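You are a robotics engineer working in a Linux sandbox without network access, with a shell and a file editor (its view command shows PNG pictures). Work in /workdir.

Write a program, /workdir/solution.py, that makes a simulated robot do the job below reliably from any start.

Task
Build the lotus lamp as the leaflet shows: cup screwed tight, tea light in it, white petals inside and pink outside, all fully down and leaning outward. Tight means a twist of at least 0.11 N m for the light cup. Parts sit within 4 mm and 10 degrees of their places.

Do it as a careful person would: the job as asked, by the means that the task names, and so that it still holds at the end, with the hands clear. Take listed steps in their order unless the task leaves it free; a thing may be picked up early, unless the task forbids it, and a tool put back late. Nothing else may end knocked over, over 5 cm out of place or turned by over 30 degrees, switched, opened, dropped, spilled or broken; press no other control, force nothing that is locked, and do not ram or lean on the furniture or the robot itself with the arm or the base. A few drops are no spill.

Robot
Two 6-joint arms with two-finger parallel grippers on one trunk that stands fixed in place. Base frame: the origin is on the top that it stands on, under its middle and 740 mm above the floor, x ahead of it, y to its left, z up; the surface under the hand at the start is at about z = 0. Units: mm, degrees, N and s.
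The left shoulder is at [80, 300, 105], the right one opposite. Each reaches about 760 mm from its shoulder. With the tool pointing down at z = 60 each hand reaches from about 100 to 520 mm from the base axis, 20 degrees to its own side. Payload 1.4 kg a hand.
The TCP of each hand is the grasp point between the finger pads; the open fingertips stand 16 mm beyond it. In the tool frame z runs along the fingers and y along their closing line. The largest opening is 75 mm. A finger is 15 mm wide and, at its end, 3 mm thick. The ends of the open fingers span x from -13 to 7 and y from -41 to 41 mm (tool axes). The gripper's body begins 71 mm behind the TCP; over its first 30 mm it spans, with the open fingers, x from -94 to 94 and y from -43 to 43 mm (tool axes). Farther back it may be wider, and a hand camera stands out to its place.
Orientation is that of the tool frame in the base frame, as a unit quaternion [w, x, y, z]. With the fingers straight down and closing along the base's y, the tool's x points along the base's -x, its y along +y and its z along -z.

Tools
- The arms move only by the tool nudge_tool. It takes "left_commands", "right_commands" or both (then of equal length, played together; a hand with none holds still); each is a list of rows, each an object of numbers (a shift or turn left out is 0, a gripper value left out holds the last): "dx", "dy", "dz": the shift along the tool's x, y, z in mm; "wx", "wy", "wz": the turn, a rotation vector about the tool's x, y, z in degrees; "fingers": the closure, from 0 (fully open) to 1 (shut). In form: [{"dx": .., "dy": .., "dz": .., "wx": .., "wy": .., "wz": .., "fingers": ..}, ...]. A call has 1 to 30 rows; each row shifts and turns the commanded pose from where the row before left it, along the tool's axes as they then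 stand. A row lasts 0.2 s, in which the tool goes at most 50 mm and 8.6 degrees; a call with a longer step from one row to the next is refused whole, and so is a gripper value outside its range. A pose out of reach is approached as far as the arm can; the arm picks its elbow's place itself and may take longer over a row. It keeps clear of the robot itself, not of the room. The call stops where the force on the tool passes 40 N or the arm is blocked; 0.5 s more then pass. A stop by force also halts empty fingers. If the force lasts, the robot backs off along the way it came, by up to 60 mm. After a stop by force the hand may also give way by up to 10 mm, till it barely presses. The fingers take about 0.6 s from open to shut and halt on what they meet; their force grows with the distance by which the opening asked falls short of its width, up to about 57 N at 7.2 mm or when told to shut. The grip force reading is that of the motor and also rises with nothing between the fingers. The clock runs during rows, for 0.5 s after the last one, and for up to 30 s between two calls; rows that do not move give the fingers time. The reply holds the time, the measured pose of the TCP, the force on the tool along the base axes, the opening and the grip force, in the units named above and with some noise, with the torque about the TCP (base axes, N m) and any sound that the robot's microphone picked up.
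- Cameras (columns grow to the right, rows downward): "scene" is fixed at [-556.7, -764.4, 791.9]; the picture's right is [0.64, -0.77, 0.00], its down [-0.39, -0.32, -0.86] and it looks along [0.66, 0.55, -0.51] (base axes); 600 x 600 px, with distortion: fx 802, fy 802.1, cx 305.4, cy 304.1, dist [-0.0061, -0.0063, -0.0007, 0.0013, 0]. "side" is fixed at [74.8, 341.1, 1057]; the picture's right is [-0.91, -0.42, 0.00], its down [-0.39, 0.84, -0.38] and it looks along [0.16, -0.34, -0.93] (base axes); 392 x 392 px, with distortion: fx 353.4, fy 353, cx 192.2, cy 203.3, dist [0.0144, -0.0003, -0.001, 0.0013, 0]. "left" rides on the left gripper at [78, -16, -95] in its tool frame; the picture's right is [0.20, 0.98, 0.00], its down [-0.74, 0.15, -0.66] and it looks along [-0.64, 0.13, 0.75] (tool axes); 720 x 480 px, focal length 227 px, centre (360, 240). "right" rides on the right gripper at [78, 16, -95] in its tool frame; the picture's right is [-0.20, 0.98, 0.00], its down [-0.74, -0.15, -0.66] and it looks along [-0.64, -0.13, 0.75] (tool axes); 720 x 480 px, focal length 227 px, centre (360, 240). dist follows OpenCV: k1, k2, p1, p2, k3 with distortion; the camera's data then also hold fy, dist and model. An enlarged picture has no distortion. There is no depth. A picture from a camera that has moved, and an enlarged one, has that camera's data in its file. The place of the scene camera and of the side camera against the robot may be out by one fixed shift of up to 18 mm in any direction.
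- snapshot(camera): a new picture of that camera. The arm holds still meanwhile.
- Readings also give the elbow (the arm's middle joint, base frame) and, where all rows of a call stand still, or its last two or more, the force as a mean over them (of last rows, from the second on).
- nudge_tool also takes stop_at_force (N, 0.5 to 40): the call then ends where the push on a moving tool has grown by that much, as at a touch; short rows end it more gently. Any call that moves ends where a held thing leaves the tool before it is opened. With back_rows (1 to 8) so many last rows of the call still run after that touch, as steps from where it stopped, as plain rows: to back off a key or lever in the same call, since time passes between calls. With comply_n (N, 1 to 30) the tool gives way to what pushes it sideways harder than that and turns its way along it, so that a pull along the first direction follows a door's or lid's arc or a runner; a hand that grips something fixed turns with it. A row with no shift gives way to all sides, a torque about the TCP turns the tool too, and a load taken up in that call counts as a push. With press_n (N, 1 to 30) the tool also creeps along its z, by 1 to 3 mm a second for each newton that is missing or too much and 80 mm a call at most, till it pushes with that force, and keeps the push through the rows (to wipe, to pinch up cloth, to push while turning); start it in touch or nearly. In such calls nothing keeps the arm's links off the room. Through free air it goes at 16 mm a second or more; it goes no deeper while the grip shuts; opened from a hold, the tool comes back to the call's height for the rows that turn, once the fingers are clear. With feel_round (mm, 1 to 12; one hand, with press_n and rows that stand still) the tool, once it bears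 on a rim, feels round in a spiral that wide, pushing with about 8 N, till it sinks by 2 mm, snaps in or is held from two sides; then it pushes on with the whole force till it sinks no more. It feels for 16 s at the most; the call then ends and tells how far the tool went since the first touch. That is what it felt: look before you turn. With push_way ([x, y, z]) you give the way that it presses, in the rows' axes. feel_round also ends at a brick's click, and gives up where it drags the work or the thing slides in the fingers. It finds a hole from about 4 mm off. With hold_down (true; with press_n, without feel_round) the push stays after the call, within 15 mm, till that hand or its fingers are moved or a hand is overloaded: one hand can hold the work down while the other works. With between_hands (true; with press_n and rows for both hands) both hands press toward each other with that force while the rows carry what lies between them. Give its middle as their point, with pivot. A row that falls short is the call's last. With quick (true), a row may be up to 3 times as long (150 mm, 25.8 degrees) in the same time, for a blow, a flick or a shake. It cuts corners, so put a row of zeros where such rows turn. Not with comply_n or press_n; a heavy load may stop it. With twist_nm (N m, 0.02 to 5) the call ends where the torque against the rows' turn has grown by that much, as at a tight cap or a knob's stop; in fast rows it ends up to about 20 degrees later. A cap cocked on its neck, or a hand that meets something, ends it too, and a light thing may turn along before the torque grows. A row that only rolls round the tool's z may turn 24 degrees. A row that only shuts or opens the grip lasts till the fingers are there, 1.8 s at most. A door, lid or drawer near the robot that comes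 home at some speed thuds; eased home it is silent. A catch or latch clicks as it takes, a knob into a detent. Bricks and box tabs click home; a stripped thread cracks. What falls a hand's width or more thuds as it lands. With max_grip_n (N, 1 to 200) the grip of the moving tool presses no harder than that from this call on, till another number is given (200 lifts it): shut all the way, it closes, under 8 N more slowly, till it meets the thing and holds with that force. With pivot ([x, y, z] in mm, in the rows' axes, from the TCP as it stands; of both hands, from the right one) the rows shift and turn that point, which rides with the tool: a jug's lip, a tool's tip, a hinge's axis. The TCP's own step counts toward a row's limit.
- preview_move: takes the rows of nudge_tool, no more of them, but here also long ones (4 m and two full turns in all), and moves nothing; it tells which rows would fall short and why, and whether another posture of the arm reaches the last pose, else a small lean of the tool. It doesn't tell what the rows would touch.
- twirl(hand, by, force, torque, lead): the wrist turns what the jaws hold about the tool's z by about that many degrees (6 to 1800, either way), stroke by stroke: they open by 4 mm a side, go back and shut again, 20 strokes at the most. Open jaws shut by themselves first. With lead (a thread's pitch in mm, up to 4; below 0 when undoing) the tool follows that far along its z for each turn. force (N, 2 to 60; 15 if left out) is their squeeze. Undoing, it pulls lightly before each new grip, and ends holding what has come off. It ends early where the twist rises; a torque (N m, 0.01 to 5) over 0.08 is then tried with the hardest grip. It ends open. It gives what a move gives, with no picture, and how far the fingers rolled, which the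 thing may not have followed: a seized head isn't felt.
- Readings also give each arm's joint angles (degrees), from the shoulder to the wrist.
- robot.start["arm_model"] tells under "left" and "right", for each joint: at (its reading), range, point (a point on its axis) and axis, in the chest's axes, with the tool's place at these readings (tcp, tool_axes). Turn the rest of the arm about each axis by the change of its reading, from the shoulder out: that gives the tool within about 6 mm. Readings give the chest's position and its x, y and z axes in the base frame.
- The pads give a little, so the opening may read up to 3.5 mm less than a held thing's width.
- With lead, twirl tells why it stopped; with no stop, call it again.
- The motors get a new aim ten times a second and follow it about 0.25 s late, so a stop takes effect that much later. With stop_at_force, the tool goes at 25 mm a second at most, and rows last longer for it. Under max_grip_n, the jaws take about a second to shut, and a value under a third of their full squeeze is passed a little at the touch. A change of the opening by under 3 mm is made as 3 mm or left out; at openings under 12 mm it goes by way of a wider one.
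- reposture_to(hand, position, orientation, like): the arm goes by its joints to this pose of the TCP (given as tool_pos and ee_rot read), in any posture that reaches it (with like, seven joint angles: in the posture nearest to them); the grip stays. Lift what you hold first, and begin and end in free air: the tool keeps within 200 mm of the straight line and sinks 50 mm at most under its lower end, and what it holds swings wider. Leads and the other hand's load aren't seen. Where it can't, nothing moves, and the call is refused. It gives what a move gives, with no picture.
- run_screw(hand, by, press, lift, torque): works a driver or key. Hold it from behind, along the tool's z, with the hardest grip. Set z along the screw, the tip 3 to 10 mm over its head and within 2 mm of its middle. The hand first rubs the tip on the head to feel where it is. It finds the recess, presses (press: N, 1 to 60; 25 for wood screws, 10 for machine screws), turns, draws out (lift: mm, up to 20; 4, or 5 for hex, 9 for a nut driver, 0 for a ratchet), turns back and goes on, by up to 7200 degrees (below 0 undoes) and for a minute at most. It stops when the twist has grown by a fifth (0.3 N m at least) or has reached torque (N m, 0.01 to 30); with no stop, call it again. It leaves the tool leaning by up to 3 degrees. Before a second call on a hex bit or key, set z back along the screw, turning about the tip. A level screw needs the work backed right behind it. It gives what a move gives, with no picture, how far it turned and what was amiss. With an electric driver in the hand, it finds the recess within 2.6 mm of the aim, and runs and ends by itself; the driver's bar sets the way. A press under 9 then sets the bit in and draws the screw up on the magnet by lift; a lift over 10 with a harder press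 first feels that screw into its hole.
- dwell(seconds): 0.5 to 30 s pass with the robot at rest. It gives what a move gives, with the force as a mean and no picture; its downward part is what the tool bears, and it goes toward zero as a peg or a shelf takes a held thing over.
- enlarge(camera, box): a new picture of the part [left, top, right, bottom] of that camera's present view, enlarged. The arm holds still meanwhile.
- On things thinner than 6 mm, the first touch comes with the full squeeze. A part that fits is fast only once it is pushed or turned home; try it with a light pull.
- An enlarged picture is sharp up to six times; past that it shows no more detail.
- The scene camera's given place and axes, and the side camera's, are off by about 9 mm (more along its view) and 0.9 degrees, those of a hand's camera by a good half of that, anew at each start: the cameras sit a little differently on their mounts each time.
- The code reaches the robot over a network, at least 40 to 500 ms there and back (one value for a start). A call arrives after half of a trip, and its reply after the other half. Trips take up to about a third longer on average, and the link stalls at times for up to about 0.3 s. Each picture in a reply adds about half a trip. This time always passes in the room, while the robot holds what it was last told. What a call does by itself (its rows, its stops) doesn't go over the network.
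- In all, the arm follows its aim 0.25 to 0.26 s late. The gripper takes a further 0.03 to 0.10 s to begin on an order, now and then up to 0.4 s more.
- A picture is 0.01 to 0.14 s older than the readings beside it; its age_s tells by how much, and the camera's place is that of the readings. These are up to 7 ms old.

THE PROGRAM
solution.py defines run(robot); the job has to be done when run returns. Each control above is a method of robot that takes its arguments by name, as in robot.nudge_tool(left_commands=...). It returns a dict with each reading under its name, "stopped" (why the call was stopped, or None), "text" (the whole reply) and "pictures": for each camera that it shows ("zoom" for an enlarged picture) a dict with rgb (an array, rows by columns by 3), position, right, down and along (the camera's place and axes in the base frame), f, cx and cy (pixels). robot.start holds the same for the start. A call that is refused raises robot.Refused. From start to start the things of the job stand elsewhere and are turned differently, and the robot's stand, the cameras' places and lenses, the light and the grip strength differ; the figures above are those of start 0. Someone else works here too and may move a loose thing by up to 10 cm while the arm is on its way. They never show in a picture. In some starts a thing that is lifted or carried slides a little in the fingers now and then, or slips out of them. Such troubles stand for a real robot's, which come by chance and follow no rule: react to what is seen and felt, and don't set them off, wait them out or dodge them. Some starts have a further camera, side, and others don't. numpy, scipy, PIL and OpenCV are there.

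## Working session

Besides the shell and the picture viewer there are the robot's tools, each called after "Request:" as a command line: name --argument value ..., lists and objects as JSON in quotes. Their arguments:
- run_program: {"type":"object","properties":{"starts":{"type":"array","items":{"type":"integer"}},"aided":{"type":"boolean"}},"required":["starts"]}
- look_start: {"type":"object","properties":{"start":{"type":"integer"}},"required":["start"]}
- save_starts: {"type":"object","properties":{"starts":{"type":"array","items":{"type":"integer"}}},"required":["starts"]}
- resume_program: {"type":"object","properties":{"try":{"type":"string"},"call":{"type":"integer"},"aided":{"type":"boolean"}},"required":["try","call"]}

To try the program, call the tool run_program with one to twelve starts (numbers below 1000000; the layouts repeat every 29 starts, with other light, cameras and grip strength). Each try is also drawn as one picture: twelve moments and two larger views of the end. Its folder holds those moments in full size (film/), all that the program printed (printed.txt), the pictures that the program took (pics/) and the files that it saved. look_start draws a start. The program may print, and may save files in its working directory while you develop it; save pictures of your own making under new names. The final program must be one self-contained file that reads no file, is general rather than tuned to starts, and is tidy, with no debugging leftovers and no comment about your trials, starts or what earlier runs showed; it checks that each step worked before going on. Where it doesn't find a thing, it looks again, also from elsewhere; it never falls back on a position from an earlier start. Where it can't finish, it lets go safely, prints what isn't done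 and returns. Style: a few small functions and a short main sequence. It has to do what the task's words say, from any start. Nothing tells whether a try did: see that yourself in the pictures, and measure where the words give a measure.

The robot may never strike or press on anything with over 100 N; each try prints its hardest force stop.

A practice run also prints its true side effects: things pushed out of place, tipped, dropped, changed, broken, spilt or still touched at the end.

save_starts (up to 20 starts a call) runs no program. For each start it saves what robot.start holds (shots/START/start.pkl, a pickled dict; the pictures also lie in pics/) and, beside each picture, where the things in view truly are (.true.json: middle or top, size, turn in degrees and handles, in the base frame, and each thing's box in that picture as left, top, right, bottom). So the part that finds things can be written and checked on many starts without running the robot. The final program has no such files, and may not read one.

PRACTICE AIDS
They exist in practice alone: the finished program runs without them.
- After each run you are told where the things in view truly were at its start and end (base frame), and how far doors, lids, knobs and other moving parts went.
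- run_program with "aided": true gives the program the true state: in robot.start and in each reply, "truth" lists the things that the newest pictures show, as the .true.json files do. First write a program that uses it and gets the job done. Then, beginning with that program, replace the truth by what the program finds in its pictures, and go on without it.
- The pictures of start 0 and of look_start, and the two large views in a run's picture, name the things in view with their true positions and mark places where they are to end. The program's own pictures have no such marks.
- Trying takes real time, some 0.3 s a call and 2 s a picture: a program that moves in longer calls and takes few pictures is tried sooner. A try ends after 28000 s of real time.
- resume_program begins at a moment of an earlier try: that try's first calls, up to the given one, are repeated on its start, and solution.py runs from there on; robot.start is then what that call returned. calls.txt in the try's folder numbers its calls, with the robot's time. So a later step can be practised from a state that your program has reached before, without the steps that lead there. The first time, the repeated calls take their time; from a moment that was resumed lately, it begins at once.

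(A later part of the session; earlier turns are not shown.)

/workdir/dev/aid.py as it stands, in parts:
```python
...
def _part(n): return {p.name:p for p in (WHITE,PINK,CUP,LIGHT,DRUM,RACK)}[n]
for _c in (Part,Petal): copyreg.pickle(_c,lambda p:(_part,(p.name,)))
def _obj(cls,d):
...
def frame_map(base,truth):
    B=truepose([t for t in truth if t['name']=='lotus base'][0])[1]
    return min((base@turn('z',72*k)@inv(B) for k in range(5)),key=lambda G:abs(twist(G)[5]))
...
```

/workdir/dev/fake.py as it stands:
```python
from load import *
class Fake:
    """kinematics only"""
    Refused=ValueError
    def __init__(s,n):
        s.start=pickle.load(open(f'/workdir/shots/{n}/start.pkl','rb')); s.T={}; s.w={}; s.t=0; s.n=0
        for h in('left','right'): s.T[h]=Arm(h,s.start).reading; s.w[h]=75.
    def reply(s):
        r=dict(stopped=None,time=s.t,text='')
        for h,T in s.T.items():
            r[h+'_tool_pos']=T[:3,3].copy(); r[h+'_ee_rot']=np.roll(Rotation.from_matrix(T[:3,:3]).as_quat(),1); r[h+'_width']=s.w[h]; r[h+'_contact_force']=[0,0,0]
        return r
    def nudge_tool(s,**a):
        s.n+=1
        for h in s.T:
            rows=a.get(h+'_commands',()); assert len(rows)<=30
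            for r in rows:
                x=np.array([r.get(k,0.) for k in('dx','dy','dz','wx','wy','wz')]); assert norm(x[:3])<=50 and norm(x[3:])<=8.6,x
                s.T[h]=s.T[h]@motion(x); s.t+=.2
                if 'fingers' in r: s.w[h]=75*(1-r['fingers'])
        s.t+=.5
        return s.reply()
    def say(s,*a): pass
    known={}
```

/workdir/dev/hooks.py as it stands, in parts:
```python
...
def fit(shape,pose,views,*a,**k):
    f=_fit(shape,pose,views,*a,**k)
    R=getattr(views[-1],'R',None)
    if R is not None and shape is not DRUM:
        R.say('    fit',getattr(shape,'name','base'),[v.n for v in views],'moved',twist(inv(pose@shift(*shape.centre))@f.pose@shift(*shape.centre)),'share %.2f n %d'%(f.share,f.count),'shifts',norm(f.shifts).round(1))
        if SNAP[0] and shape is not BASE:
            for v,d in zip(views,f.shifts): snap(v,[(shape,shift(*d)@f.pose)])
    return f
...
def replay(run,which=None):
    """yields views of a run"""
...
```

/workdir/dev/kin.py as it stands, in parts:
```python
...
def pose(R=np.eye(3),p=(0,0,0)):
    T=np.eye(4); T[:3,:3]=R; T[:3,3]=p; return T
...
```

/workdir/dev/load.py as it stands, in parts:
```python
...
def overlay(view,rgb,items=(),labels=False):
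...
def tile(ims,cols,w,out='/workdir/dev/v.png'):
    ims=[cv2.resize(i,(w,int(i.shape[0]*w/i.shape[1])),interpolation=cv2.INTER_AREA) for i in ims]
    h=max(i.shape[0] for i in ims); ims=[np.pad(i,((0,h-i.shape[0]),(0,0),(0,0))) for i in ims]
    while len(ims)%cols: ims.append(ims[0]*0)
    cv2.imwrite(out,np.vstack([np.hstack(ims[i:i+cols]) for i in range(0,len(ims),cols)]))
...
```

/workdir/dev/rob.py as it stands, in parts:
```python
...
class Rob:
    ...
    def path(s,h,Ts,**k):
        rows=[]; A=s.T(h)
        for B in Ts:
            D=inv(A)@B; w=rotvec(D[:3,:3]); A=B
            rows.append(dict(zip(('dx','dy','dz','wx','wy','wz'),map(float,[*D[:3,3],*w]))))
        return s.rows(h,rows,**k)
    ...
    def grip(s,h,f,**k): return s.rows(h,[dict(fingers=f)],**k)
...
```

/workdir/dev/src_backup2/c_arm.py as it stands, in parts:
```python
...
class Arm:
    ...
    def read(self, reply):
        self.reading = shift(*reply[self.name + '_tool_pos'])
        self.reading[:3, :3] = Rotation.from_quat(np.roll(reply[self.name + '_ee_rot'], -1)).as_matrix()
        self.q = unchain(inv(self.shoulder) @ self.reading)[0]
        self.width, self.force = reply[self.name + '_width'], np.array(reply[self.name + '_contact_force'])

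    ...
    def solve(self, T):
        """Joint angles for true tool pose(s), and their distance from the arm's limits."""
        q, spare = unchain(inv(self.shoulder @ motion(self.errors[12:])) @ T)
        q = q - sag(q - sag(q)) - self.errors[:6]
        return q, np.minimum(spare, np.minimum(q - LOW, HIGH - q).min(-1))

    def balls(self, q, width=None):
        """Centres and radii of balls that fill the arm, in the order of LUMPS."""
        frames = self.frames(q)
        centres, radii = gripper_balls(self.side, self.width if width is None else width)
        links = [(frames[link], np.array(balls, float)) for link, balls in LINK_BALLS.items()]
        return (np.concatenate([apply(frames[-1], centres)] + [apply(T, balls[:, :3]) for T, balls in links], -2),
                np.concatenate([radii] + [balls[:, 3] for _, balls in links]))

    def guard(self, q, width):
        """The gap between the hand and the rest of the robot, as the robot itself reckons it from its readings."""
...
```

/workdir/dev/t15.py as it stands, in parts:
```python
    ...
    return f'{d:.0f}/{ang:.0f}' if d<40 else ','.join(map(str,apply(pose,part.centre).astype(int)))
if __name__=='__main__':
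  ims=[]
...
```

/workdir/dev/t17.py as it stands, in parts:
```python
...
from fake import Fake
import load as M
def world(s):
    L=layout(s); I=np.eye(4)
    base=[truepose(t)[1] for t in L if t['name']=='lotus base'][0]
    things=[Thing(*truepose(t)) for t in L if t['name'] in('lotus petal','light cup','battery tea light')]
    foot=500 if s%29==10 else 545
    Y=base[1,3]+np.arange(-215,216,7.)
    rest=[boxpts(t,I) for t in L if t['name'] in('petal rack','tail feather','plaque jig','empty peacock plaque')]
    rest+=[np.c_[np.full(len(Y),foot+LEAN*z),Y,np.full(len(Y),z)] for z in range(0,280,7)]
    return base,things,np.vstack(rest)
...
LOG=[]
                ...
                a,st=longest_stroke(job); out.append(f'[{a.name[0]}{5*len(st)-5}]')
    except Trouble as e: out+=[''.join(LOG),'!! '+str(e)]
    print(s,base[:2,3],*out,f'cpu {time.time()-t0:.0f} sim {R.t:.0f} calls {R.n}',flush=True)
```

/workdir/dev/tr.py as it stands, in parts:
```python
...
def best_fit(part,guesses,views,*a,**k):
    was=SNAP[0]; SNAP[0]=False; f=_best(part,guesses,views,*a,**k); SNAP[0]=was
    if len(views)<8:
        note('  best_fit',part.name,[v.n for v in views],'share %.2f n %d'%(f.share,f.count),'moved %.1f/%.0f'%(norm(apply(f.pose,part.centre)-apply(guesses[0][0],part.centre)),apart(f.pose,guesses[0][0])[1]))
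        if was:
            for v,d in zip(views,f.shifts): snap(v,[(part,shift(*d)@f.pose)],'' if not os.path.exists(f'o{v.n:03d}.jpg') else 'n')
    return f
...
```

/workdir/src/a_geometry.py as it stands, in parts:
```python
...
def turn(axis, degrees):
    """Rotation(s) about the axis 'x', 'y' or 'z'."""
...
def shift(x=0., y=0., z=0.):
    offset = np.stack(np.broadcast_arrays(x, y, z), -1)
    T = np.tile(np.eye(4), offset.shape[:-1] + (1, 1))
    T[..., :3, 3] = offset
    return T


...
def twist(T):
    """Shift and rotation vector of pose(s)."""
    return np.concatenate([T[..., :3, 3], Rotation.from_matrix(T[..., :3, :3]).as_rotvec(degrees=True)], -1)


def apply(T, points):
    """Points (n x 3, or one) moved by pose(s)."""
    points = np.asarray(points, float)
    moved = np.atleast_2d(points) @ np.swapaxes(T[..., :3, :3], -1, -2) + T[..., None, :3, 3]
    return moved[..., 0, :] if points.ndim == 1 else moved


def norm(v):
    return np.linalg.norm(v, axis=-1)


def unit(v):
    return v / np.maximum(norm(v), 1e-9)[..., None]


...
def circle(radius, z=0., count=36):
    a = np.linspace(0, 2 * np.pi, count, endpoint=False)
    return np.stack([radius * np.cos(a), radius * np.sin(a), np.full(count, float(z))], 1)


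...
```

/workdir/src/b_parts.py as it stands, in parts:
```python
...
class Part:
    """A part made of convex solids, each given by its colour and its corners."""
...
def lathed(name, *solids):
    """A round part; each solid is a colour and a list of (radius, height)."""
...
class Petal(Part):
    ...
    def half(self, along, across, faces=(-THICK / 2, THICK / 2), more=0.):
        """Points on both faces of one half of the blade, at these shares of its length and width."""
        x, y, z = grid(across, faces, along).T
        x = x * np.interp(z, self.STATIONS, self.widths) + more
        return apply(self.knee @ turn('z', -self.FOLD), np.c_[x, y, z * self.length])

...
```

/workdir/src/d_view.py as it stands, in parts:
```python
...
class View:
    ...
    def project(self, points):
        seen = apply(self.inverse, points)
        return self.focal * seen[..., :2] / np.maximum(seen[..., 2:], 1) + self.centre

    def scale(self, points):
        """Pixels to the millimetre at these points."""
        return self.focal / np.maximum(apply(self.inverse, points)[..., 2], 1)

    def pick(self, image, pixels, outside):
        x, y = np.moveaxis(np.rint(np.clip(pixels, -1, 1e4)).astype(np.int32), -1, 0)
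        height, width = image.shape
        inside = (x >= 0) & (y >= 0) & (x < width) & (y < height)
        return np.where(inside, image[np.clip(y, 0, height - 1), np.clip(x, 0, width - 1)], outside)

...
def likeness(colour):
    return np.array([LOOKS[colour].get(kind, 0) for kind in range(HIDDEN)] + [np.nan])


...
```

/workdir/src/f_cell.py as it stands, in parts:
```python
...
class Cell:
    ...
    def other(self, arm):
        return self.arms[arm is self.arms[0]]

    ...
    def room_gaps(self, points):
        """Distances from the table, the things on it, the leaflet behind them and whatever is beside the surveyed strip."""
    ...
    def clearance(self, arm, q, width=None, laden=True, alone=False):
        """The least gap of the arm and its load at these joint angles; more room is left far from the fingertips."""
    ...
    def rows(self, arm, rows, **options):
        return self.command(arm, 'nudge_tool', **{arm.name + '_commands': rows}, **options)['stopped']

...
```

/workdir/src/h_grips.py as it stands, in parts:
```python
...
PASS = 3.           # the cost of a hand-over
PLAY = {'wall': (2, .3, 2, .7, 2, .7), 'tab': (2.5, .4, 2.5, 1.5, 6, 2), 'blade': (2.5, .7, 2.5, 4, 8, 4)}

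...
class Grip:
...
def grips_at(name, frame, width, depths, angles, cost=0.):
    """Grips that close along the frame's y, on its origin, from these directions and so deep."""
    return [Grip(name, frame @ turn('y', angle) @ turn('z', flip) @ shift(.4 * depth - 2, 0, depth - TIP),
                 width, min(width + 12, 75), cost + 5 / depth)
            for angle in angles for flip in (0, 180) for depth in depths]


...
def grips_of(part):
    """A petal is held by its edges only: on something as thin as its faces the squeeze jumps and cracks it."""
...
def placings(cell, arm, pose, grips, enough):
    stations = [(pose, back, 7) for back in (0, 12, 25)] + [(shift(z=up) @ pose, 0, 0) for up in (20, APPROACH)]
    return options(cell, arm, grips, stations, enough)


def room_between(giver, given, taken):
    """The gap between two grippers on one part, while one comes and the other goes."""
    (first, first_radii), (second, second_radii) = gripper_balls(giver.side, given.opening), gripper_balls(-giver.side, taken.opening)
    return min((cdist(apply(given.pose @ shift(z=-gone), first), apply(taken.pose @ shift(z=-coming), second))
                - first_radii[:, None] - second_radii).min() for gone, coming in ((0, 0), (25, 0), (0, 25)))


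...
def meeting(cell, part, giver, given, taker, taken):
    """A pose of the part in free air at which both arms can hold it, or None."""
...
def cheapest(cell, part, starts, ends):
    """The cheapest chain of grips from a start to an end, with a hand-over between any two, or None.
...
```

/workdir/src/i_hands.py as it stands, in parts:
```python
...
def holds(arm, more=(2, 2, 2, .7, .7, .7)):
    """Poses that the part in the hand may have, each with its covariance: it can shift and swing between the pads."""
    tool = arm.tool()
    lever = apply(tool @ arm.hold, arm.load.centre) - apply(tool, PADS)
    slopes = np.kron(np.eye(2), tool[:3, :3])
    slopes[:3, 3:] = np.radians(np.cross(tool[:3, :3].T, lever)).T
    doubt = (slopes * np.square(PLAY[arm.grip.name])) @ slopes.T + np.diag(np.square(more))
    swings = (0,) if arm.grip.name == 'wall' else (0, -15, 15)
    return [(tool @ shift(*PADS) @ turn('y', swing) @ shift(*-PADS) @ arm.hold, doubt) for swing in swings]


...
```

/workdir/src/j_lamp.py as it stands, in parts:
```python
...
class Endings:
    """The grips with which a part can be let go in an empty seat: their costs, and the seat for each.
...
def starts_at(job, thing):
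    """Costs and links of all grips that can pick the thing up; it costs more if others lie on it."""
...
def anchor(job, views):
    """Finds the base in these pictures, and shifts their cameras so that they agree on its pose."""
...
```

View /workdir/dev/v.png

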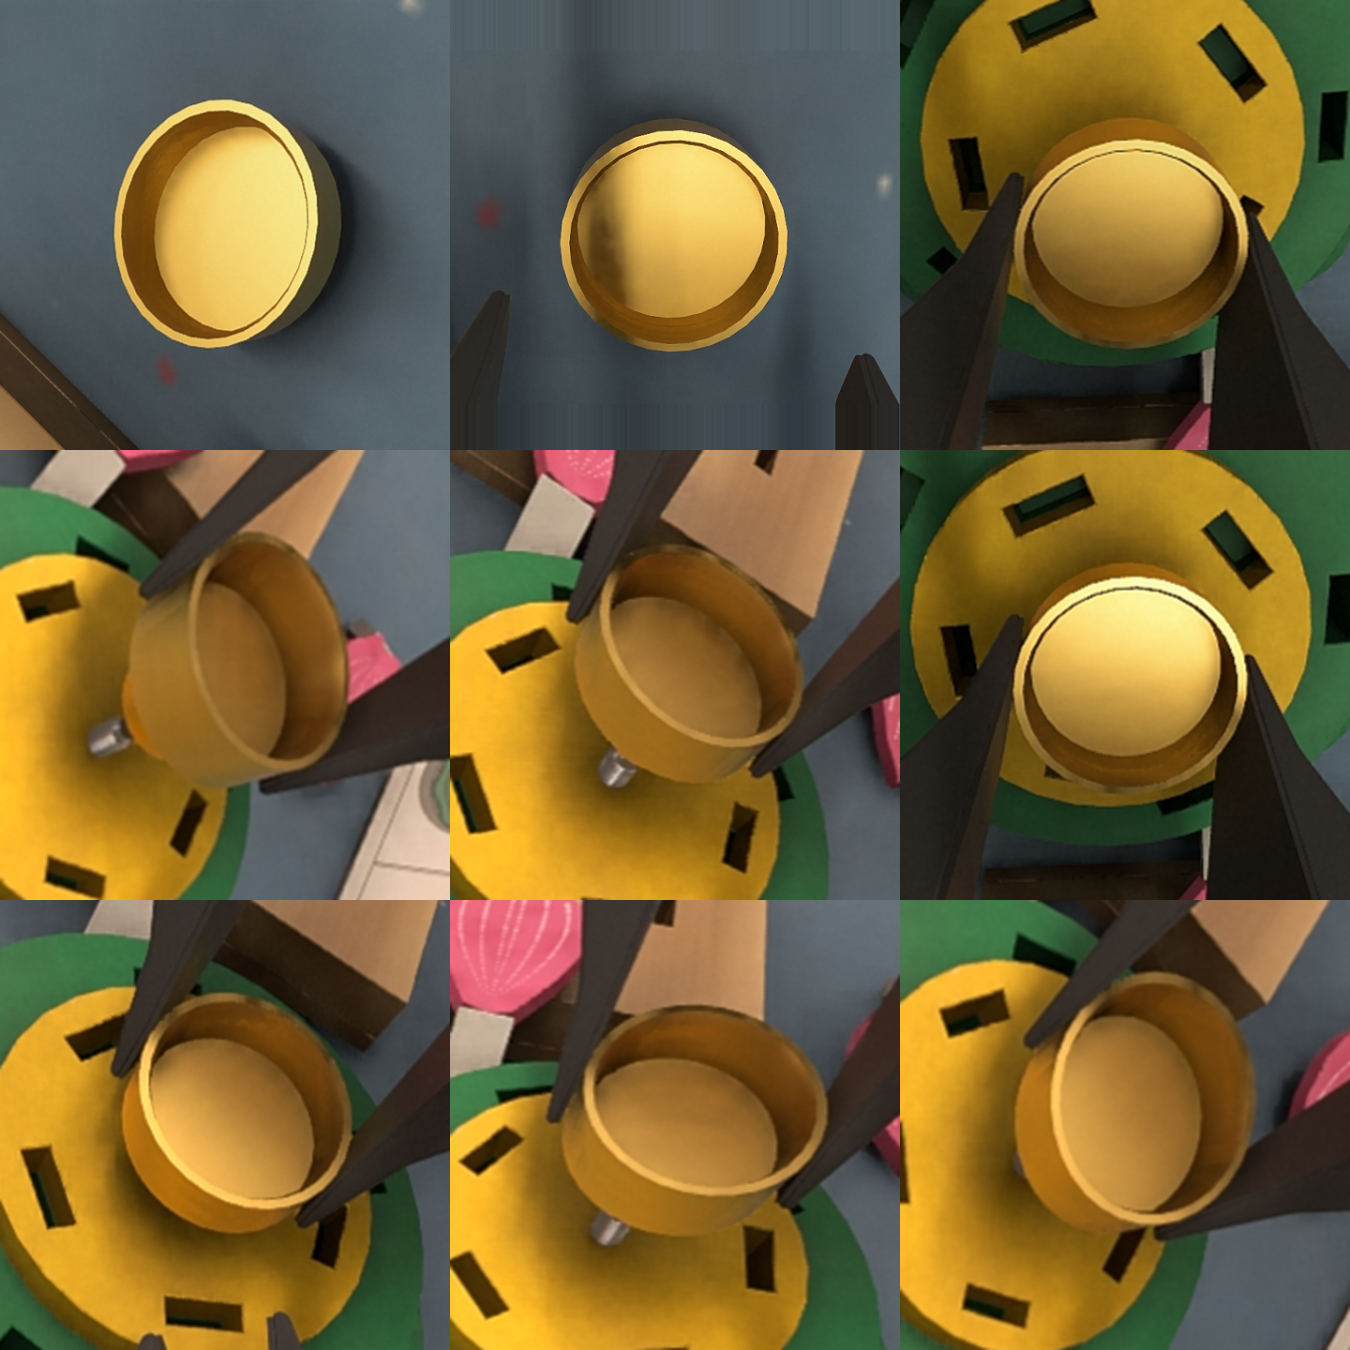

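```bash
cd /workdir; cat > dev/ed.py <<'E'
def sub(f,a,b,n=1):
    f='/workdir/src/'+[x for x in sorted(__import__('os').listdir('/workdir/src')) if x.startswith(f)][0]
    s=open(f).read(); assert s.count(a)>=1,(f,a); assert n==0 or s.count(a)==1,('many',f,a); open(f,'w').write(s.replace(a,b))
E
python - <<'E'
import sys; sys.path.insert(0,'dev')
from ed import sub
sub('b','''def lathed(name, *solids):
    """A round part; each solid is a colour and a list of (radius, height)."""
    skin = [circle(r * share, z, 16) for _, rings in solids for r, z in rings for share in (1, .55)]
    colour, ((radius, low), (_, high)) = solids[0]
    probes = [(colour, np.vstack([circle(radius - 2, low + 2, 12), circle(radius - 2, high - 2, 12), circle(8, high - 2, 4)]),
               np.vstack([circle(radius + 9, high, 12), circle(radius + 12, low, 12)]))]
    return Part(name, [(colour, np.vstack([circle(r, z) for r, z in rings])) for colour, rings in solids], np.vstack(skin), probes)
''','''def flat_edges(view, pose, points, beyond):
    """Points on the edges of a level face, and their normals in the picture, toward the points beyond them."""
    points, beyond = apply(pose, points), apply(pose, beyond)
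    pixels = view.project(points)
    normals = unit(view.project(points + np.cross(beyond - points, pose[:3, 2])) - pixels)[:, ::-1] * [1, -1]
    return points, normals * np.sign((normals * (view.project(beyond) - pixels)).sum(1))[:, None]


class Round(Part):
    """A round part; each solid is a colour and a list of (radius, height)."""

    def __init__(self, name, *solids):
        skin = [circle(r * share, z, 16) for _, rings in solids for r, z in rings for share in (1, .55)]
        colour, ((radius, low), (_, high)) = solids[0]
        probes = [(colour, np.vstack([circle(radius - 2, low + 2, 12), circle(radius - 2, high - 2, 12), circle(8, high - 2, 4)]),
                   np.vstack([circle(radius + 9, high, 12), circle(radius + 12, low, 12)]))]
        super().__init__(name, [(colour, np.vstack([circle(r, z) for r, z in rings])) for colour, rings in solids], np.vstack(skin), probes)


class Cup(Round):
    """The cup. Its rim and its floor are brighter than its walls, which shows it against any ground."""
    INNER, FLOOR = 20.6, 16.

    def edges(self, view, pose):
        yield from super().edges(view, pose)
        eye, ring = apply(inv(pose), view.pose[:3, 3]), circle(1, count=64)
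        if eye[2] > 60 and view.scale(pose[:3, 3]) > 1.2:
            floor = ring * self.INNER + (0, 0, self.FLOOR)
            far = norm((floor + (eye - floor) * (28 - self.FLOOR) / (eye[2] - self.FLOOR))[:, :2]) < self.INNER - 1.5
            points = np.vstack([floor[far], ring[far] * self.INNER + (0, 0, 28), ring[~far] * 22.8 + (0, 0, 28)])
            yield 'bright', *flat_edges(view, pose, points, points + np.vstack([ring[far], -ring[far], ring[~far]]))
''')
sub('b',"CUP = lathed(","CUP = Cup(")
sub('b',"= lathed(","= Round(",0)
sub('b','''        points, beyond = apply(pose, self.rims), apply(pose, self.beyond)
        pixels = view.project(points)
        tangents = view.project(points + np.cross(beyond - points, pose[:3, 2])) - pixels
        normals = unit(tangents)[:, ::-1] * [1, -1]
        yield 'light', points, normals * np.sign((normals * (view.project(beyond) - pixels)).sum(1))[:, None]
''','''        yield 'light', *flat_edges(view, pose, self.rims, self.beyond)
''')
sub('d','''        if colour == 'light':
            covered = np.isin(labels, (HIDDEN, ROSE, PALE, GREY, TABLE))
            return np.where(covered, np.nan, 2 * self.pick(self.light, pixels, 0).astype(float))
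        return likeness(colour)[labels]
''','''        if colour in LOOKS:
            return likeness(colour)[labels]
        covered = np.isin(labels, (HIDDEN, ROSE, PALE, GREY, TABLE) if colour == 'light' else HIDDEN)
        return np.where(covered, np.nan, 2 * self.pick(self.light, pixels, 0).astype(float))
''')
sub('d',"((colour == 'light') | ~(values","((colour not in LOOKS) | ~(values")
sub('d',"(.12 if colour == 'light' else .35)","(.35 if colour in LOOKS else .12)")
sub('d',"'gold': {YELLOW: 1, WOOD: 1, GREEN: 1, PALE: .7","'gold': {YELLOW: 1, WOOD: 1, PALE: .7")
E
sed -i 's/for _c in (Part,Petal):/for _c in (Part,Petal,Round,Cup):/' dev/aid.py
cat > dev/t18.py <<'E'
import sys; sys.path.insert(0,'/workdir/dev')
from aid import *
V={v.n:v for v in replay('/workdir/runs/042_start0',[75,77,80,88,90,92,96,97,99,101,103,109,110])}
base=shift(385,3)@turn('z',3)
class J:
    base=base
    def note(s,b): s.base=b
ims=[]
for inner,floor in ((20.6,16),(20.8,16),(20.4,16),(20.6,15.5),(20.6,16.5),(20.6,17),(20.6,18)):
    Cup.INNER,Cup.FLOOR=inner,floor
    vs=[V[n] for n in (75,77,80)]
    for v in vs: v.slack=1.
    f=fit(CUP,shift(194,184),vs,(6,6,2,.3,.3,.3)); print(inner,floor,twist(f.pose),f.share,f.count)
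Cup.INNER,Cup.FLOOR=20.6,16.5
for ns in ((88,90,92),(96,97),(99,101,103),(109,110)):
    vs=[V[n] for n in ns]; j=J(); anchor(j,vs); a=vs[0].arm; a.load=CUP; a.grip=Grip('wall',0,0,0,0)
    G=frame_map(j.base,vs[0].truth); c=apply(G,np.array([t for t in vs[0].truth if t['name']=='light cup'][0]['centre'],float))
    for off in (0,4,-4):
        g=[(shift(off,off,0)@p,d) for p,d in holds(a)]
        f=best_fit(CUP,g,vs); print(ns,twist(inv(j.base)@f.pose),round(f.share,2),f.count,'true-seen',c-apply(f.pose,(0,0,14)))
    for v,d in zip(vs,f.shifts): ims.append(overlay(v,v.rgb,[(CUP,shift(*d)@f.pose)]))
tile(ims,4,400)
E
python dev/t18.py
```

```text
20.6 16 [193.5  185.09  -0.84   0.17  -0.1    0.02] 0.8048780487804879 429
20.8 16 [193.47 185.07  -1.14   0.18  -0.1    0.04] 0.8105065666041276 432
20.4 16 [193.51 185.1   -0.66   0.17  -0.11   0.02] 0.8048780487804879 429
20.6 15.5 [193.52 185.09  -0.86   0.18  -0.13   0.03] 0.8142589118198874 434
20.6 16.5 [193.48 185.08  -0.84   0.16  -0.08   0.02] 0.806390977443609 429
20.6 17 [193.45 185.06  -0.82   0.11  -0.01   0.02] 0.8082706766917294 430
20.6 18 [193.44 185.07  -0.74   0.12   0.02   0.01] 0.807909604519774 429
(88, 90, 92) [-1.26 -1.37 76.43 -2.17  0.2  -0.36] 0.54 136 true-seen [ 0.14 -0.08 -0.42]
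(88, 90, 92) [-1.17 -1.31 76.38 -2.14  0.14 -0.35] 0.53 136 true-seen [ 0.07 -0.14 -0.37]
(88, 90, 92) [-1.37 -1.49 76.56 -2.22  0.25 -0.37] 0.56 139 true-seen [ 0.24  0.03 -0.55]
(96, 97) [-1.98 -6.8  63.95  3.71 -1.2  -0.06] 0.72 123 true-seen [-0.26  0.85 -0.92]
(96, 97) [-1.89 -6.63 63.78  3.81 -1.28 -0.01] 0.71 122 true-seen [-0.32  0.7  -0.74]
(96, 97) [-2.03 -6.91 64.08  3.67 -1.18 -0.11] 0.73 124 true-seen [-0.22  0.95 -1.05]
(99, 101, 103) [-1.43 -5.31 76.98  4.76 -1.23 -0.05] 0.67 171 true-seen [-0.72  0.58 -0.93]
(99, 101, 103) [-1.36 -5.23 76.9   4.8  -1.25 -0.01] 0.67 172 true-seen [-0.78  0.51 -0.85]
(99, 101, 103) [-1.52 -5.4  77.06  4.73 -1.15 -0.08] 0.68 171 true-seen [-0.65  0.67 -1.01]
(109, 110) [-1.22 -6.83 64.32  7.78 -2.7   0.26] 0.79 127 true-seen [ 0.27  0.83 -1.18]
(109, 110) [-1.11 -6.71 64.19  7.87 -2.82  0.33] 0.79 128 true-seen [ 0.19  0.73 -1.04]
(109, 110) [-1.26 -6.93 64.41  7.74 -2.66  0.21] 0.79 127 true-seen [ 0.29  0.92 -1.26]
```

View /workdir/dev/v.png

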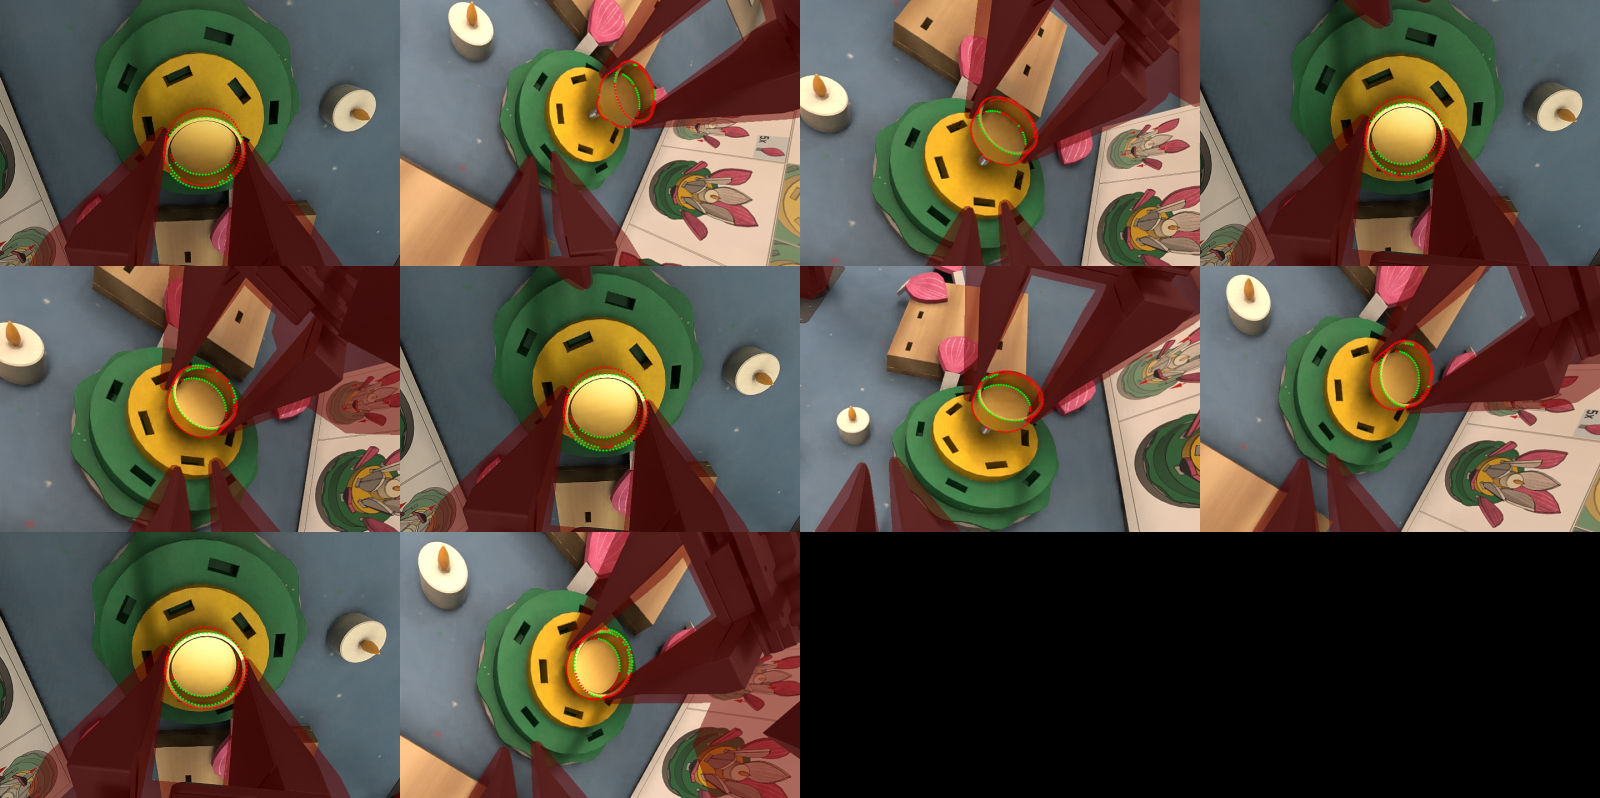

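```bash
cd /workdir; python - <<'E'
import sys; sys.path.insert(0,'dev')
from ed import sub
sub('h',"'wall': (2, .3, 2, .7, 2, .7)","'wall': (2, .3, 2, .7, 4, .7)")
sub('i',"""    swings = (0,) if arm.grip.name == 'wall' else (0, -15, 15)
    return [(tool @ shift(*PADS) @ turn('y', swing) @ shift(*-PADS) @ arm.hold, doubt) for swing in swings]""","""    return [(tool @ shift(*PADS) @ turn('y', swing) @ shift(*-PADS) @ arm.hold, doubt) for swing in (0, -15, 15)]""")
s=open('dev/t17.py').read()
s=s.replace("""    except Trouble as e: out+=[''.join(LOG),'!! '+str(e)]
""","""    except Trouble as e:
        import traceback
        out+=[''.join(LOG),'!! '+str(e),str([f.name for f in traceback.extract_tb(e.__traceback__)])]
        E=Endings(job,part); G=[g for g in grips_of(part) if g.name!='tab']
        for a in cell.arms: out.append(a.name+str({k:len(placings(cell,a,base@p,G,.5)) for k,p in E.seats}))
        out+=[str((apply(t.pose,part.centre).round().tolist(),collections.Counter(l[0].name[0]+l[1].name[0] for c,l in starts_at(job,t)))) for t in job.loose if t.part is part]
        pickle.dump((base,job.loose,job.filled,[a.__dict__ for a in cell.arms]),open(f'/workdir/dev/ck/fail{s}.pkl','wb'))
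""").replace("import load as M","import load as M,collections,resource").replace("calls {R.n}'","calls {R.n} rss {resource.getrusage(0).ru_maxrss//1024}'")
open('dev/t17.py','w').write(s)
E
(python dev/t17.py 3 7 8 11 > dev/a.out &  python dev/t17.py 12 15 18 24 > dev/b.out; wait); cat dev/a.out dev/b.out
```

```text
3 [ 394. -111.] Rw>0:2 [r195] Rw>0:4 Rb>2:1 Rb>1:3 RtLb>0:2 RtLb>3:2 RtLb>4:3 LtRb>1:3 RtLb>2:2 LtRb>4:1 LbRtLb>3:1 Lb !! the pink petal cannot be seated as it is held ['<module>', 'fit_part'] left{0: 0} right{0: 60} cpu 34 sim 605 calls 300 rss 309
7 [410.  35.] Lw>0:3 [l150] Lw>0:4 RtLb>4:1 RtLb>1:1 LtRb>2:2 RtLb>0:4 RtLb>3:4 Lb>4:3 Rt !! no room for the right arm at its goal ['<module>', 'fit_part', 'fetch', 'seize', 'seize', 'travel', 'route'] left{0: 54, 1: 67, 2: 30, 3: 0} right{0: 7, 1: 69, 2: 67, 3: 32} ([378.0, 466.0, 11.0], Counter({'lb': 92, 'lt': 14})) ([185.0, 303.0, 11.0], Counter({'lb': 26, 'rb': 1})) ([246.0, 182.0, 29.0], Counter({'lb': 125, 'rb': 41, 'rt': 12, 'lt': 8})) ([492.0, 181.0, 11.0], Counter({'lb': 25, 'lt': 9})) cpu 20 sim 394 calls 202 rss 309
8 [378. 285.] Lw>0:2 [l195] Lw>0:3 RtLb>1:1 RtLb>2:2 RtLb>4:1 Rt !! the white petal cannot be seated as it is held ['<module>', 'fit_part'] left{0: 30, 3: 39} right{0: 28, 3: 0} ([533.0, 0.0, 8.0], Counter({'lt': 3})) cpu 22 sim 274 calls 132 rss 309
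11 [398.  67.] Lw>0:3 [l175] Lw>0:3 Rb>2:1 Rb>0:1 RtLb>1:4 RtLb>3:2 Rt !! the white petal cannot be seated as it is held ['<module>', 'fit_part'] left{4: 39} right{4: 35} cpu 23 sim 274 calls 140 rss 309
12 [403.  43.] Lw>0:3 [l145] Lw>0:4 Rb>4:1 LtRb>2:1 RtLb>3:4 LtRb>0:2 Rt !! the white petal cannot be seated as it is held ['<module>', 'fit_part'] left{1: 36} right{1: 32} cpu 23 sim 319 calls 155 rss 224
15 [355. 180.] Lw>0:2 [l195] Lw>0:4 Rb>2:1 RtLb>4:1 RtLb>3:2 RtLb>1:2 Rb>0:2 LtRb>0:1 LtRb>4:1 LbRtLb>1:2 LtRb>3:3 !! the left arm finds no place to look from ['<module>', 'fit_part', 'seat', 'seat', 'sight_load', 'close_views'] left{2: 60, 3: 64} right{2: 0, 3: 18} ([498.0, 306.0, 11.0], Counter({'lb': 31, 'lt': 10})) cpu 31 sim 562 calls 282 rss 262
18 [397.  -1.] Lw>0:3 [l135] Rw>0:5 RtLb>1:1 RtLb>3:1 RtLb>2:5 Lb !! no room for the left arm at its goal ['<module>', 'fit_part', 'fetch', 'seize', 'seize', 'travel', 'route'] left{0: 35, 4: 51} right{0: 46, 4: 62} ([546.0, -223.0, 8.0], Counter()) ([77.0, -95.0, 8.0], Counter({'lb': 2})) cpu 11 sim 264 calls 128 rss 361
24 [384. -96.] Rw>0:2 [r195] Rw>0:4 LtRb>2:1 RtLb>0:2 RtLb>3:2  !! no white petal can be picked up ['<module>', 'fit_part', 'fetch'] left{1: 0, 4: 36} right{1: 6, 4: 40} ([523.0, -122.0, 8.0], Counter()) ([174.0, -275.0, 8.0], Counter()) cpu 14 sim 311 calls 141 rss 361
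```

```bash
cd /workdir; cat > dev/t19.py <<'E'
import sys; sys.path.insert(0,'/workdir/dev')
sys.argv=sys.argv[:1]
from t17 import *
NAMES=[n for i in range(104) for n,s in LUMPS.items() if i in range(104)[s]]
def setup(s):
    base,things,rest=world(s); R=Fake(s); job=Job(R); cell=job.cell
    for a in cell.arms: a.q=a.rest
    job.note(base); cell.middle=base[1,3]; cell.floor,cell.wall=0.,750.; cell.put('rest',rest); job.loose=things
    return job,cell
if __name__=='__main__':
  for s in range(29):
    job,cell=setup(s)
    for t in job.loose:
        if not isinstance(t.part,Petal): continue
        st=starts_at(job,t); cell.put(t,None)
        best=min([c for c,l in st],default=99)
        if best>7.5:
            P=t.pose; c=t.part.half(t.part.STATIONS,[1]).reshape(2,-1,3).mean(0)
            print(s,t.part.name,apply(P,t.part.centre).round(),'yaw',round(np.degrees(np.arctan2(P[1,2],P[0,2]))),'tab z',apply(P,(0,0,12))[2].round(1),'edges z',apply(P,c)[:,2].round(0),'low',t.skin()[:,2].min().round(1),'best %.1f'%best,dict(collections.Counter(l[0].name[0]+l[1].name[0] for c,l in st)))
E
python dev/t19.py
```

```text
15 white petal [ 297. -176.    8.] yaw 93 tab z 8.0 edges z [ 3.  3.  3.  4.  6. 10. 14.] low 0.1 best 7.9 {'lt': 6, 'lb': 1, 'rt': 28, 'rb': 25}
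16 white petal [ 276. -354.    8.] yaw -41 tab z 8.0 edges z [ 3.  3.  3.  4.  6. 10. 14.] low 0.1 best 8.8 {'rt': 13, 'rb': 13}
18 white petal [ 546. -223.    8.] yaw 160 tab z 8.0 edges z [ 3.  3.  3.  4.  6. 10. 14.] low 0.1 best 99.0 {}
18 white petal [ 77. -95.   8.] yaw -97 tab z 8.0 edges z [ 3.  3.  3.  4.  6. 10. 14.] low 0.1 best 15.7 {'lb': 2}
19 white petal [ 356. -353.    8.] yaw -15 tab z 8.0 edges z [ 3.  3.  3.  4.  6. 10. 14.] low 0.1 best 16.7 {'rt': 3, 'rb': 3}
21 white petal [164. 240.   8.] yaw -13 tab z 8.0 edges z [ 3.  3.  3.  4.  6. 10. 14.] low 0.1 best 12.7 {'lb': 4}
22 white petal [ 360. -381.    9.] yaw -165 tab z 17.3 edges z [10.  7.  4.  3.  3.  4.  6.] low 0.3 best 9.0 {'rt': 17, 'rb': 4}
24 white petal [ 523. -122.    8.] yaw 96 tab z 8.0 edges z [ 3.  3.  3.  4.  6. 10. 14.] low 0.1 best 19.2 {'rb': 1}
24 white petal [ 174. -275.    8.] yaw 28 tab z 8.0 edges z [ 3.  3.  3.  4.  6. 10. 14.] low 0.1 best 99.0 {}
26 white petal [ 192. -308.    8.] yaw -5 tab z 8.0 edges z [ 3.  3.  3.  4.  6. 10. 14.] low 0.1 best 17.7 {'rb': 2}
27 white petal [ 186. -361.    8.] yaw 5 tab z 8.0 edges z [ 3.  3.  3.  4.  6. 10. 14.] low 0.1 best 10.6 {'rb': 3}
```

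```bash
cd /workdir; python - <<'E'
import sys; sys.path.insert(0,'dev')
from ed import sub
sub('h',"""    grips = grips_at('tab', shift(z=12) @ turn('z', 90), 18., (2., 4., 7.), around)
""","""    grips = grips_at('tab', shift(z=12) @ turn('z', 90), 18., (2., 4., 7.), around)
    for along, roll, depth in ((5, 0, 4.), (19, 0, 4.), (12, -13, 4.), (12, 13, 4.), (6, -13, 5.), (6, 13, 5.)):
        grips += grips_at('tab', shift(z=along) @ turn('z', 90 + roll), 18., [depth], around, .5 + abs(roll) / 9)
""")
sub('h',"'tab': (2.5, .4, 2.5, 1.5, 6, 2)","'tab': (2.5, .7, 2.5, 6, 6, 6)")
E
python dev/t19.py; cat > dev/t20.py <<'E'
import sys; sys.path.insert(0,'/workdir/dev')
from t19 import *
for s,xy in ((24,(174,-275)),(26,(192,-308)),(18,(546,-223)),(18,(77,-95)),(24,(523,-122)),(21,(164,240)),(19,(356,-353))):
    job,cell=setup(s); t=min(job.loose,key=lambda t:norm(apply(t.pose,t.part.centre)[:2]-xy))
    for o in job.loose:
        if o is not t: cell.put(o,o.skin())
    print(s,xy); rows=[]
    for arm in cell.arms:
        G=grips_of(t.part); P=t.pose@np.array([g.pose for g in G]); W=np.array([g.opening for g in G])
        q,sp=arm.solve(P); q2,sp2=arm.solve(P@shift(z=-45))
        for g,p,qq,qq2,a,b,w in zip(G,P,q,q2,sp,sp2,W):
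            if p[2,2]>-.3 or a<-15: continue
            c,r=arm.balls(qq,w); gaps=cell.room_gaps(c[:101])-(r+arm.padding)[:101]; i=gaps.argmin()
            gd=arm.guard(qq,w); gd2=arm.guard(qq2,w); cl=cell.clearance(arm,qq,w,False,True)
            rows.append((min(a,b,cl),f'{arm.name} {g.name} z{p[:3,2].round(1)} spare {a:.0f}/{b:.0f} q{qq.round()} room {gaps[i]:.1f} {NAMES[i]} {c[i].round()} guard {gd:.0f}/{gd2:.0f} cl {cl:.1f}'))
    for r in sorted(rows,reverse=True)[:4]: print('   ',r[1])
E
python dev/t20.py
```

```text
16 white petal [ 276. -354.    8.] yaw -41 tab z 8.0 edges z [ 3.  3.  3.  4.  6. 10. 14.] low 0.1 best 8.8 {'lt': 1, 'rt': 34, 'rb': 13}
18 white petal [ 546. -223.    8.] yaw 160 tab z 8.0 edges z [ 3.  3.  3.  4.  6. 10. 14.] low 0.1 best 99.0 {}
18 white petal [ 77. -95.   8.] yaw -97 tab z 8.0 edges z [ 3.  3.  3.  4.  6. 10. 14.] low 0.1 best 8.7 {'lt': 7, 'lb': 2, 'rt': 5}
19 white petal [ 356. -353.    8.] yaw -15 tab z 8.0 edges z [ 3.  3.  3.  4.  6. 10. 14.] low 0.1 best 12.0 {'rt': 16, 'rb': 3}
21 white petal [164. 240.   8.] yaw -13 tab z 8.0 edges z [ 3.  3.  3.  4.  6. 10. 14.] low 0.1 best 8.9 {'lt': 3, 'lb': 4, 'rt': 17}
22 white petal [ 360. -381.    9.] yaw -165 tab z 17.3 edges z [10.  7.  4.  3.  3.  4.  6.] low 0.3 best 7.6 {'rt': 47, 'rb': 4}
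24 white petal [ 174. -275.    8.] yaw 28 tab z 8.0 edges z [ 3.  3.  3.  4.  6. 10. 14.] low 0.1 best 11.6 {'lt': 2}
26 white petal [ 192. -308.    8.] yaw -5 tab z 8.0 edges z [ 3.  3.  3.  4.  6. 10. 14.] low 0.1 best 17.7 {'rb': 2}
27 white petal [ 186. -361.    8.] yaw 5 tab z 8.0 edges z [ 3.  3.  3.  4.  6. 10. 14.] low 0.1 best 8.9 {'rt': 4, 'rb': 3}
24 (174, -275)
    left tab z[-0.2 -0.4 -0.9] spare 4/5 q[ -74.   65.   35.   61.   18. -105.] room -0.4 thumb [ 128. -282.    2.] guard 194/187 cl -0.4
    left tab z[-0.4 -0.4 -0.8] spare 8/9 q[ -71.   64.   42.   54.   28. -103.] room -0.5 thumb [ 127. -282.    2.] guard 194/188 cl -0.5
    left tab z[-0.2 -0.4 -0.9] spare 5/5 q[ -73.   64.   36.   61.   18. -104.] room -0.8 thumb [ 133. -278.    2.] guard 193/187 cl -0.8
    left tab z[-0.1 -0.3 -1. ] spare -0/-1 q[ -76.   74.   13.   76.    7. -106.] room -0.5 thumb [ 134. -278.    2.] guard 193/185 cl -0.5
26 (192, -308)
    right blade z[-0.2  0.1 -1. ] spare 31/19 q[ -9.  -2. 136.  57.  -3.   8.] room -2.1 finger [ 190. -339.    1.] guard 5/19 cl -2.1
    right blade z[-0.   0.1 -1. ] spare 34/23 q[-15. -11. 141.  53.  -5.  16.] room -2.2 finger [ 188. -339.    1.] guard 7/24 cl -2.2
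    right blade z[-0.   0.1 -1. ] spare 33/22 q[-21. -11. 142.  54.  -7.  27.] room -2.4 finger [ 174. -331.    0.] guard 28/43 cl -2.4
    right blade z[-0.2  0.2 -1. ] spare 30/19 q[-17.  -0. 134.  58.  -7.  13.] room -2.6 finger [ 188. -338.    0.] guard 22/34 cl -2.6
18 (546, -223)
    right blade z[ 0.5 -0.1 -0.9] spare 58/57 q[11. 31. 92. 25.  9. 17.] room -3.5 finger [ 534. -251.   -1.] guard 261/240 cl -3.5
    right blade z[ 0.4  0.1 -0.9] spare 46/46 q[ 8. 35. 83. 36. -3.  3.] room -3.6 finger [ 536. -252.   -1.] guard 228/210 cl -3.6
    right blade z[ 0.2 -0.3 -0.9] spare 6/8 q[  23.   41.   81.   52.   24. -112.] room -3.8 thumb [ 429. -171.   41.] guard 258/238 cl -3.8
    right blade z[ 0.4  0.2 -0.9] spare 48/49 q[  7.  35.  84.  33. -11. -13.] room -3.8 finger [ 552. -251.   -1.] guard 237/218 cl -3.8
18 (77, -95)
    left tab z[-0.2  0.  -1. ] spare 23/13 q[-82.  35.  83.  65.  12.  13.] room -0.1 thumb [ 98. -61.   3.] guard 5/20 cl -0.1
    right tab z[-0.2  0.2 -1. ] spare 45/35 q[ 76.  -1. 130.  41. -14.  -7.] room -0.8 finger [ 97. -62.   2.] guard 3/21 cl -0.8
    left tab z[-0.2 -0.3 -0.9] spare 51/42 q[-79.  16. 111.  37.  17.  11.] room -1.2 thumb [ 98. -49.   2.] guard 3/21 cl -1.2
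    right tab z[-0.2  0.4 -0.9] spare 37/42 q[ 75.  -9. 138.  31. -16.  -6.] room -1.3 finger [ 98. -56.   1.] guard 5/21 cl -1.3
24 (523, -122)
    right tab z[ 0.2  0.  -1. ] spare 35/28 q[ 23.  41.  74.  52.   4. -76.] room 0.1 thumb [ 511. -166.    3.] guard 242/227 cl 0.1
    right tab z[ 0.2  0.  -1. ] spare 25/25 q[12. 37. 79. 50.  2. 93.] room 0.0 finger [ 510. -164.    3.] guard 265/252 cl 0.0
    right tab z[ 0.2  0.  -1. ] spare 34/28 q[ 23.  41.  73.  53.   5. -75.] room -0.1 thumb [ 510. -160.    3.] guard 240/225 cl -0.1
    right tab z[ 0.2  0.  -1. ] spare 24/24 q[12. 37. 79. 50.  2. 94.] room -0.1 finger [ 510. -158.    3.] guard 265/251 cl -0.1
21 (164, 240)
    right tab z[ 0.   0.2 -1. ] spare 10/8 q[79. 56. 46. 64. -0. 94.] room 0.1 finger [119. 234.   3.] guard 150/147 cl 0.1
    right tab z[ 0.   0.2 -1. ] spare 11/8 q[78. 56. 46. 64. -0. 94.] room -0.1 finger [125. 232.   3.] guard 151/148 cl -0.1
    right tab z[-0.1  0.3 -1. ] spare 12/9 q[ 76.  56.  48.  62. -11.  91.] room -0.2 finger [118. 234.   3.] guard 152/150 cl -0.2
    right tab z[-0.1  0.3 -1. ] spare 12/9 q[ 75.  56.  48.  62. -11.  90.] room -0.5 finger [125. 232.   2.] guard 154/152 cl -0.5
19 (356, -353)
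    right tab z[-0.3  0.3 -0.9] spare 14/4 q[-17.  32.  95.  74. -12.  -4.] room -0.8 finger [ 316. -359.    2.] guard 88/75 cl -0.8
    right tab z[-0.1  0.3 -1. ] spare 25/14 q[-17.  23. 105.  63. -13.  -2.] room -1.0 thumb [ 320. -325.   11.] guard 91/85 cl -1.0
    right tab z[ 0.2  0.2 -1. ] spare 46/35 q[-18.   2. 126.  42. -13.   1.] room -1.2 thumb [ 313. -325.   23.] guard 67/67 cl -1.2
    right tab z[ 0.   0.2 -1. ] spare 36/25 q[-18.  13. 115.  52. -13.  -1.] room -1.7 thumb [ 320. -325.   10.] guard 89/85 cl -1.7
```

```bash
cd /workdir; python - <<'E'
import sys; sys.path.insert(0,'dev')
from ed import sub
sub('h',"(4., 9.), around, .5 + abs(i - j) / 3)","(1.5, 4., 9.), around, .5 + abs(i - j) / 3)")
sub('h',"cost + 5 / depth)","cost + 12 / (depth + 2))")
sub('h',"((5, 0, 4.), (19, 0, 4.), (12, -13, 4.), (12, 13, 4.), (6, -13, 5.), (6, 13, 5.))","((5, 0, 4.), (19, 0, 4.), (14, -13, 3.), (14, 13, 3.), (6, -13, 4.), (6, 13, 4.))")
sub('j',"""    \"\"\"The table's height as the arm will meet it under a measured part.\"\"\"
    lowest = apply(pose, part.skin)[:, 2].min()
    return lowest if -8 < lowest < 4.5 else 0.
""","""    \"\"\"How low the fingers may go beside a measured part: they may just touch the table that it lies on.\"\"\"
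    lowest = apply(pose, part.skin)[:, 2].min()
    return (lowest if -8 < lowest < 4.5 else 0.) - .8
""")
sub('h',"((other, taken) in ends or not before)","((other, taken) in ends or len(links) < 3)")
E
python dev/t19.py; cat > dev/t21.py <<'E'
import sys; sys.path.insert(0,'/workdir/dev')
S=list(map(int,sys.argv[1:]))
from t19 import *
for s in S:
    job,cell=setup(s); base,job.loose,job.filled,arms=pickle.load(open(f'dev/ck/fail{s}.pkl','rb')); job.note(base)
    a=[d for d in arms if d['load']][0]; arm=cell.arms[a['name']=='right']; g=a['grip']; part=a['load']; E=Endings(job,part); o=cell.other(arm)
    ends=[t for (x,t) in E.costs if x is o]
    room=np.array([room_between(arm,g,t) for t in ends]); t0=time.time()
    print(s,g.name,g.pose[:3,2],len(ends),(room>6).sum(),room.max(),sum(meeting(cell,part,arm,g,o,t) is not None for t in ends),time.time()-t0)
    print(np.array([t.pose[:3,2] for t in ends]).round(1)[::5].tolist())
    t0=time.time(); c=cheapest(cell,part,[(0,(arm,g,arm))],E.costs); print(c and [(x.name,y.name) for x,y,_ in c],time.time()-t0)
E
python dev/t21.py 8 11 12
```

```text
18 white petal [ 546. -223.    8.] yaw 160 tab z 8.0 edges z [ 3.  3.  3.  4.  6. 10. 14.] low 0.1 best 9.8 {'rb': 5}
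22 white petal [ 360. -381.    9.] yaw -165 tab z 17.3 edges z [10.  7.  4.  3.  3.  4.  6.] low 0.3 best 8.4 {'rt': 49, 'rb': 42}
24 white petal [ 174. -275.    8.] yaw 28 tab z 8.0 edges z [ 3.  3.  3.  4.  6. 10. 14.] low 0.1 best 8.5 {'lt': 2, 'lb': 3, 'rb': 2}
8 tab [-0.   -0.87 -0.5 ] 98 0 -5.685146639598656 0 0.019124269485473633
[[0.0, -0.6, -0.8], [0.0, -0.5, -0.9], [0.0, -0.3, -0.9], [0.0, -0.2, -1.0], [0.0, -0.0, -1.0], [0.0, 0.2, -1.0], [-0.2, -0.9, -0.5], [-0.2, -0.6, -0.7], [-0.2, -0.3, -0.9], [-0.3, -0.9, -0.3], [-0.4, -0.6, -0.7], [-0.7, -0.5, -0.6], [0.0, -0.8, -0.6], [0.1, -0.9, -0.3], [0.2, -0.9, -0.5], [0.2, -0.6, -0.7], [0.2, -0.3, -0.9], [0.3, -0.9, -0.3], [0.4, -0.7, -0.6], [0.5, -0.4, -0.8]]
None 5.167593240737915
11 tab [-0.   -0.98 -0.17] 66 0 1.9269092786174937 0 0.012932538986206055
[[0.0, -1.0, -0.2], [0.0, -0.9, -0.3], [0.0, -0.8, -0.6], [0.0, -0.5, -0.9], [0.0, -0.3, -0.9], [-0.1, -1.0, -0.2], [-0.2, -0.9, -0.5], [-0.2, -0.6, -0.7], [0.2, -0.9, -0.5], [-0.2, -1.0, -0.0], [-0.3, -0.9, -0.3], [0.2, -1.0, -0.2], [0.4, -0.8, -0.5], [0.4, -0.6, -0.7]]
None 5.972473859786987
12 tab [-0.   -0.94 -0.34] 59 0 -4.317941021148741 0 0.011189937591552734
[[0.0, -1.0, -0.2], [0.0, -0.9, -0.3], [0.0, -0.8, -0.6], [0.0, -0.5, -0.9], [0.0, -0.3, -0.9], [-0.1, -1.0, -0.2], [-0.2, -0.9, -0.5], [-0.2, -0.6, -0.7], [0.2, -0.9, -0.5], [-0.2, -1.0, -0.2], [-0.4, -0.8, -0.5], [0.3, -0.9, -0.3]]
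None 3.667001247406006
```

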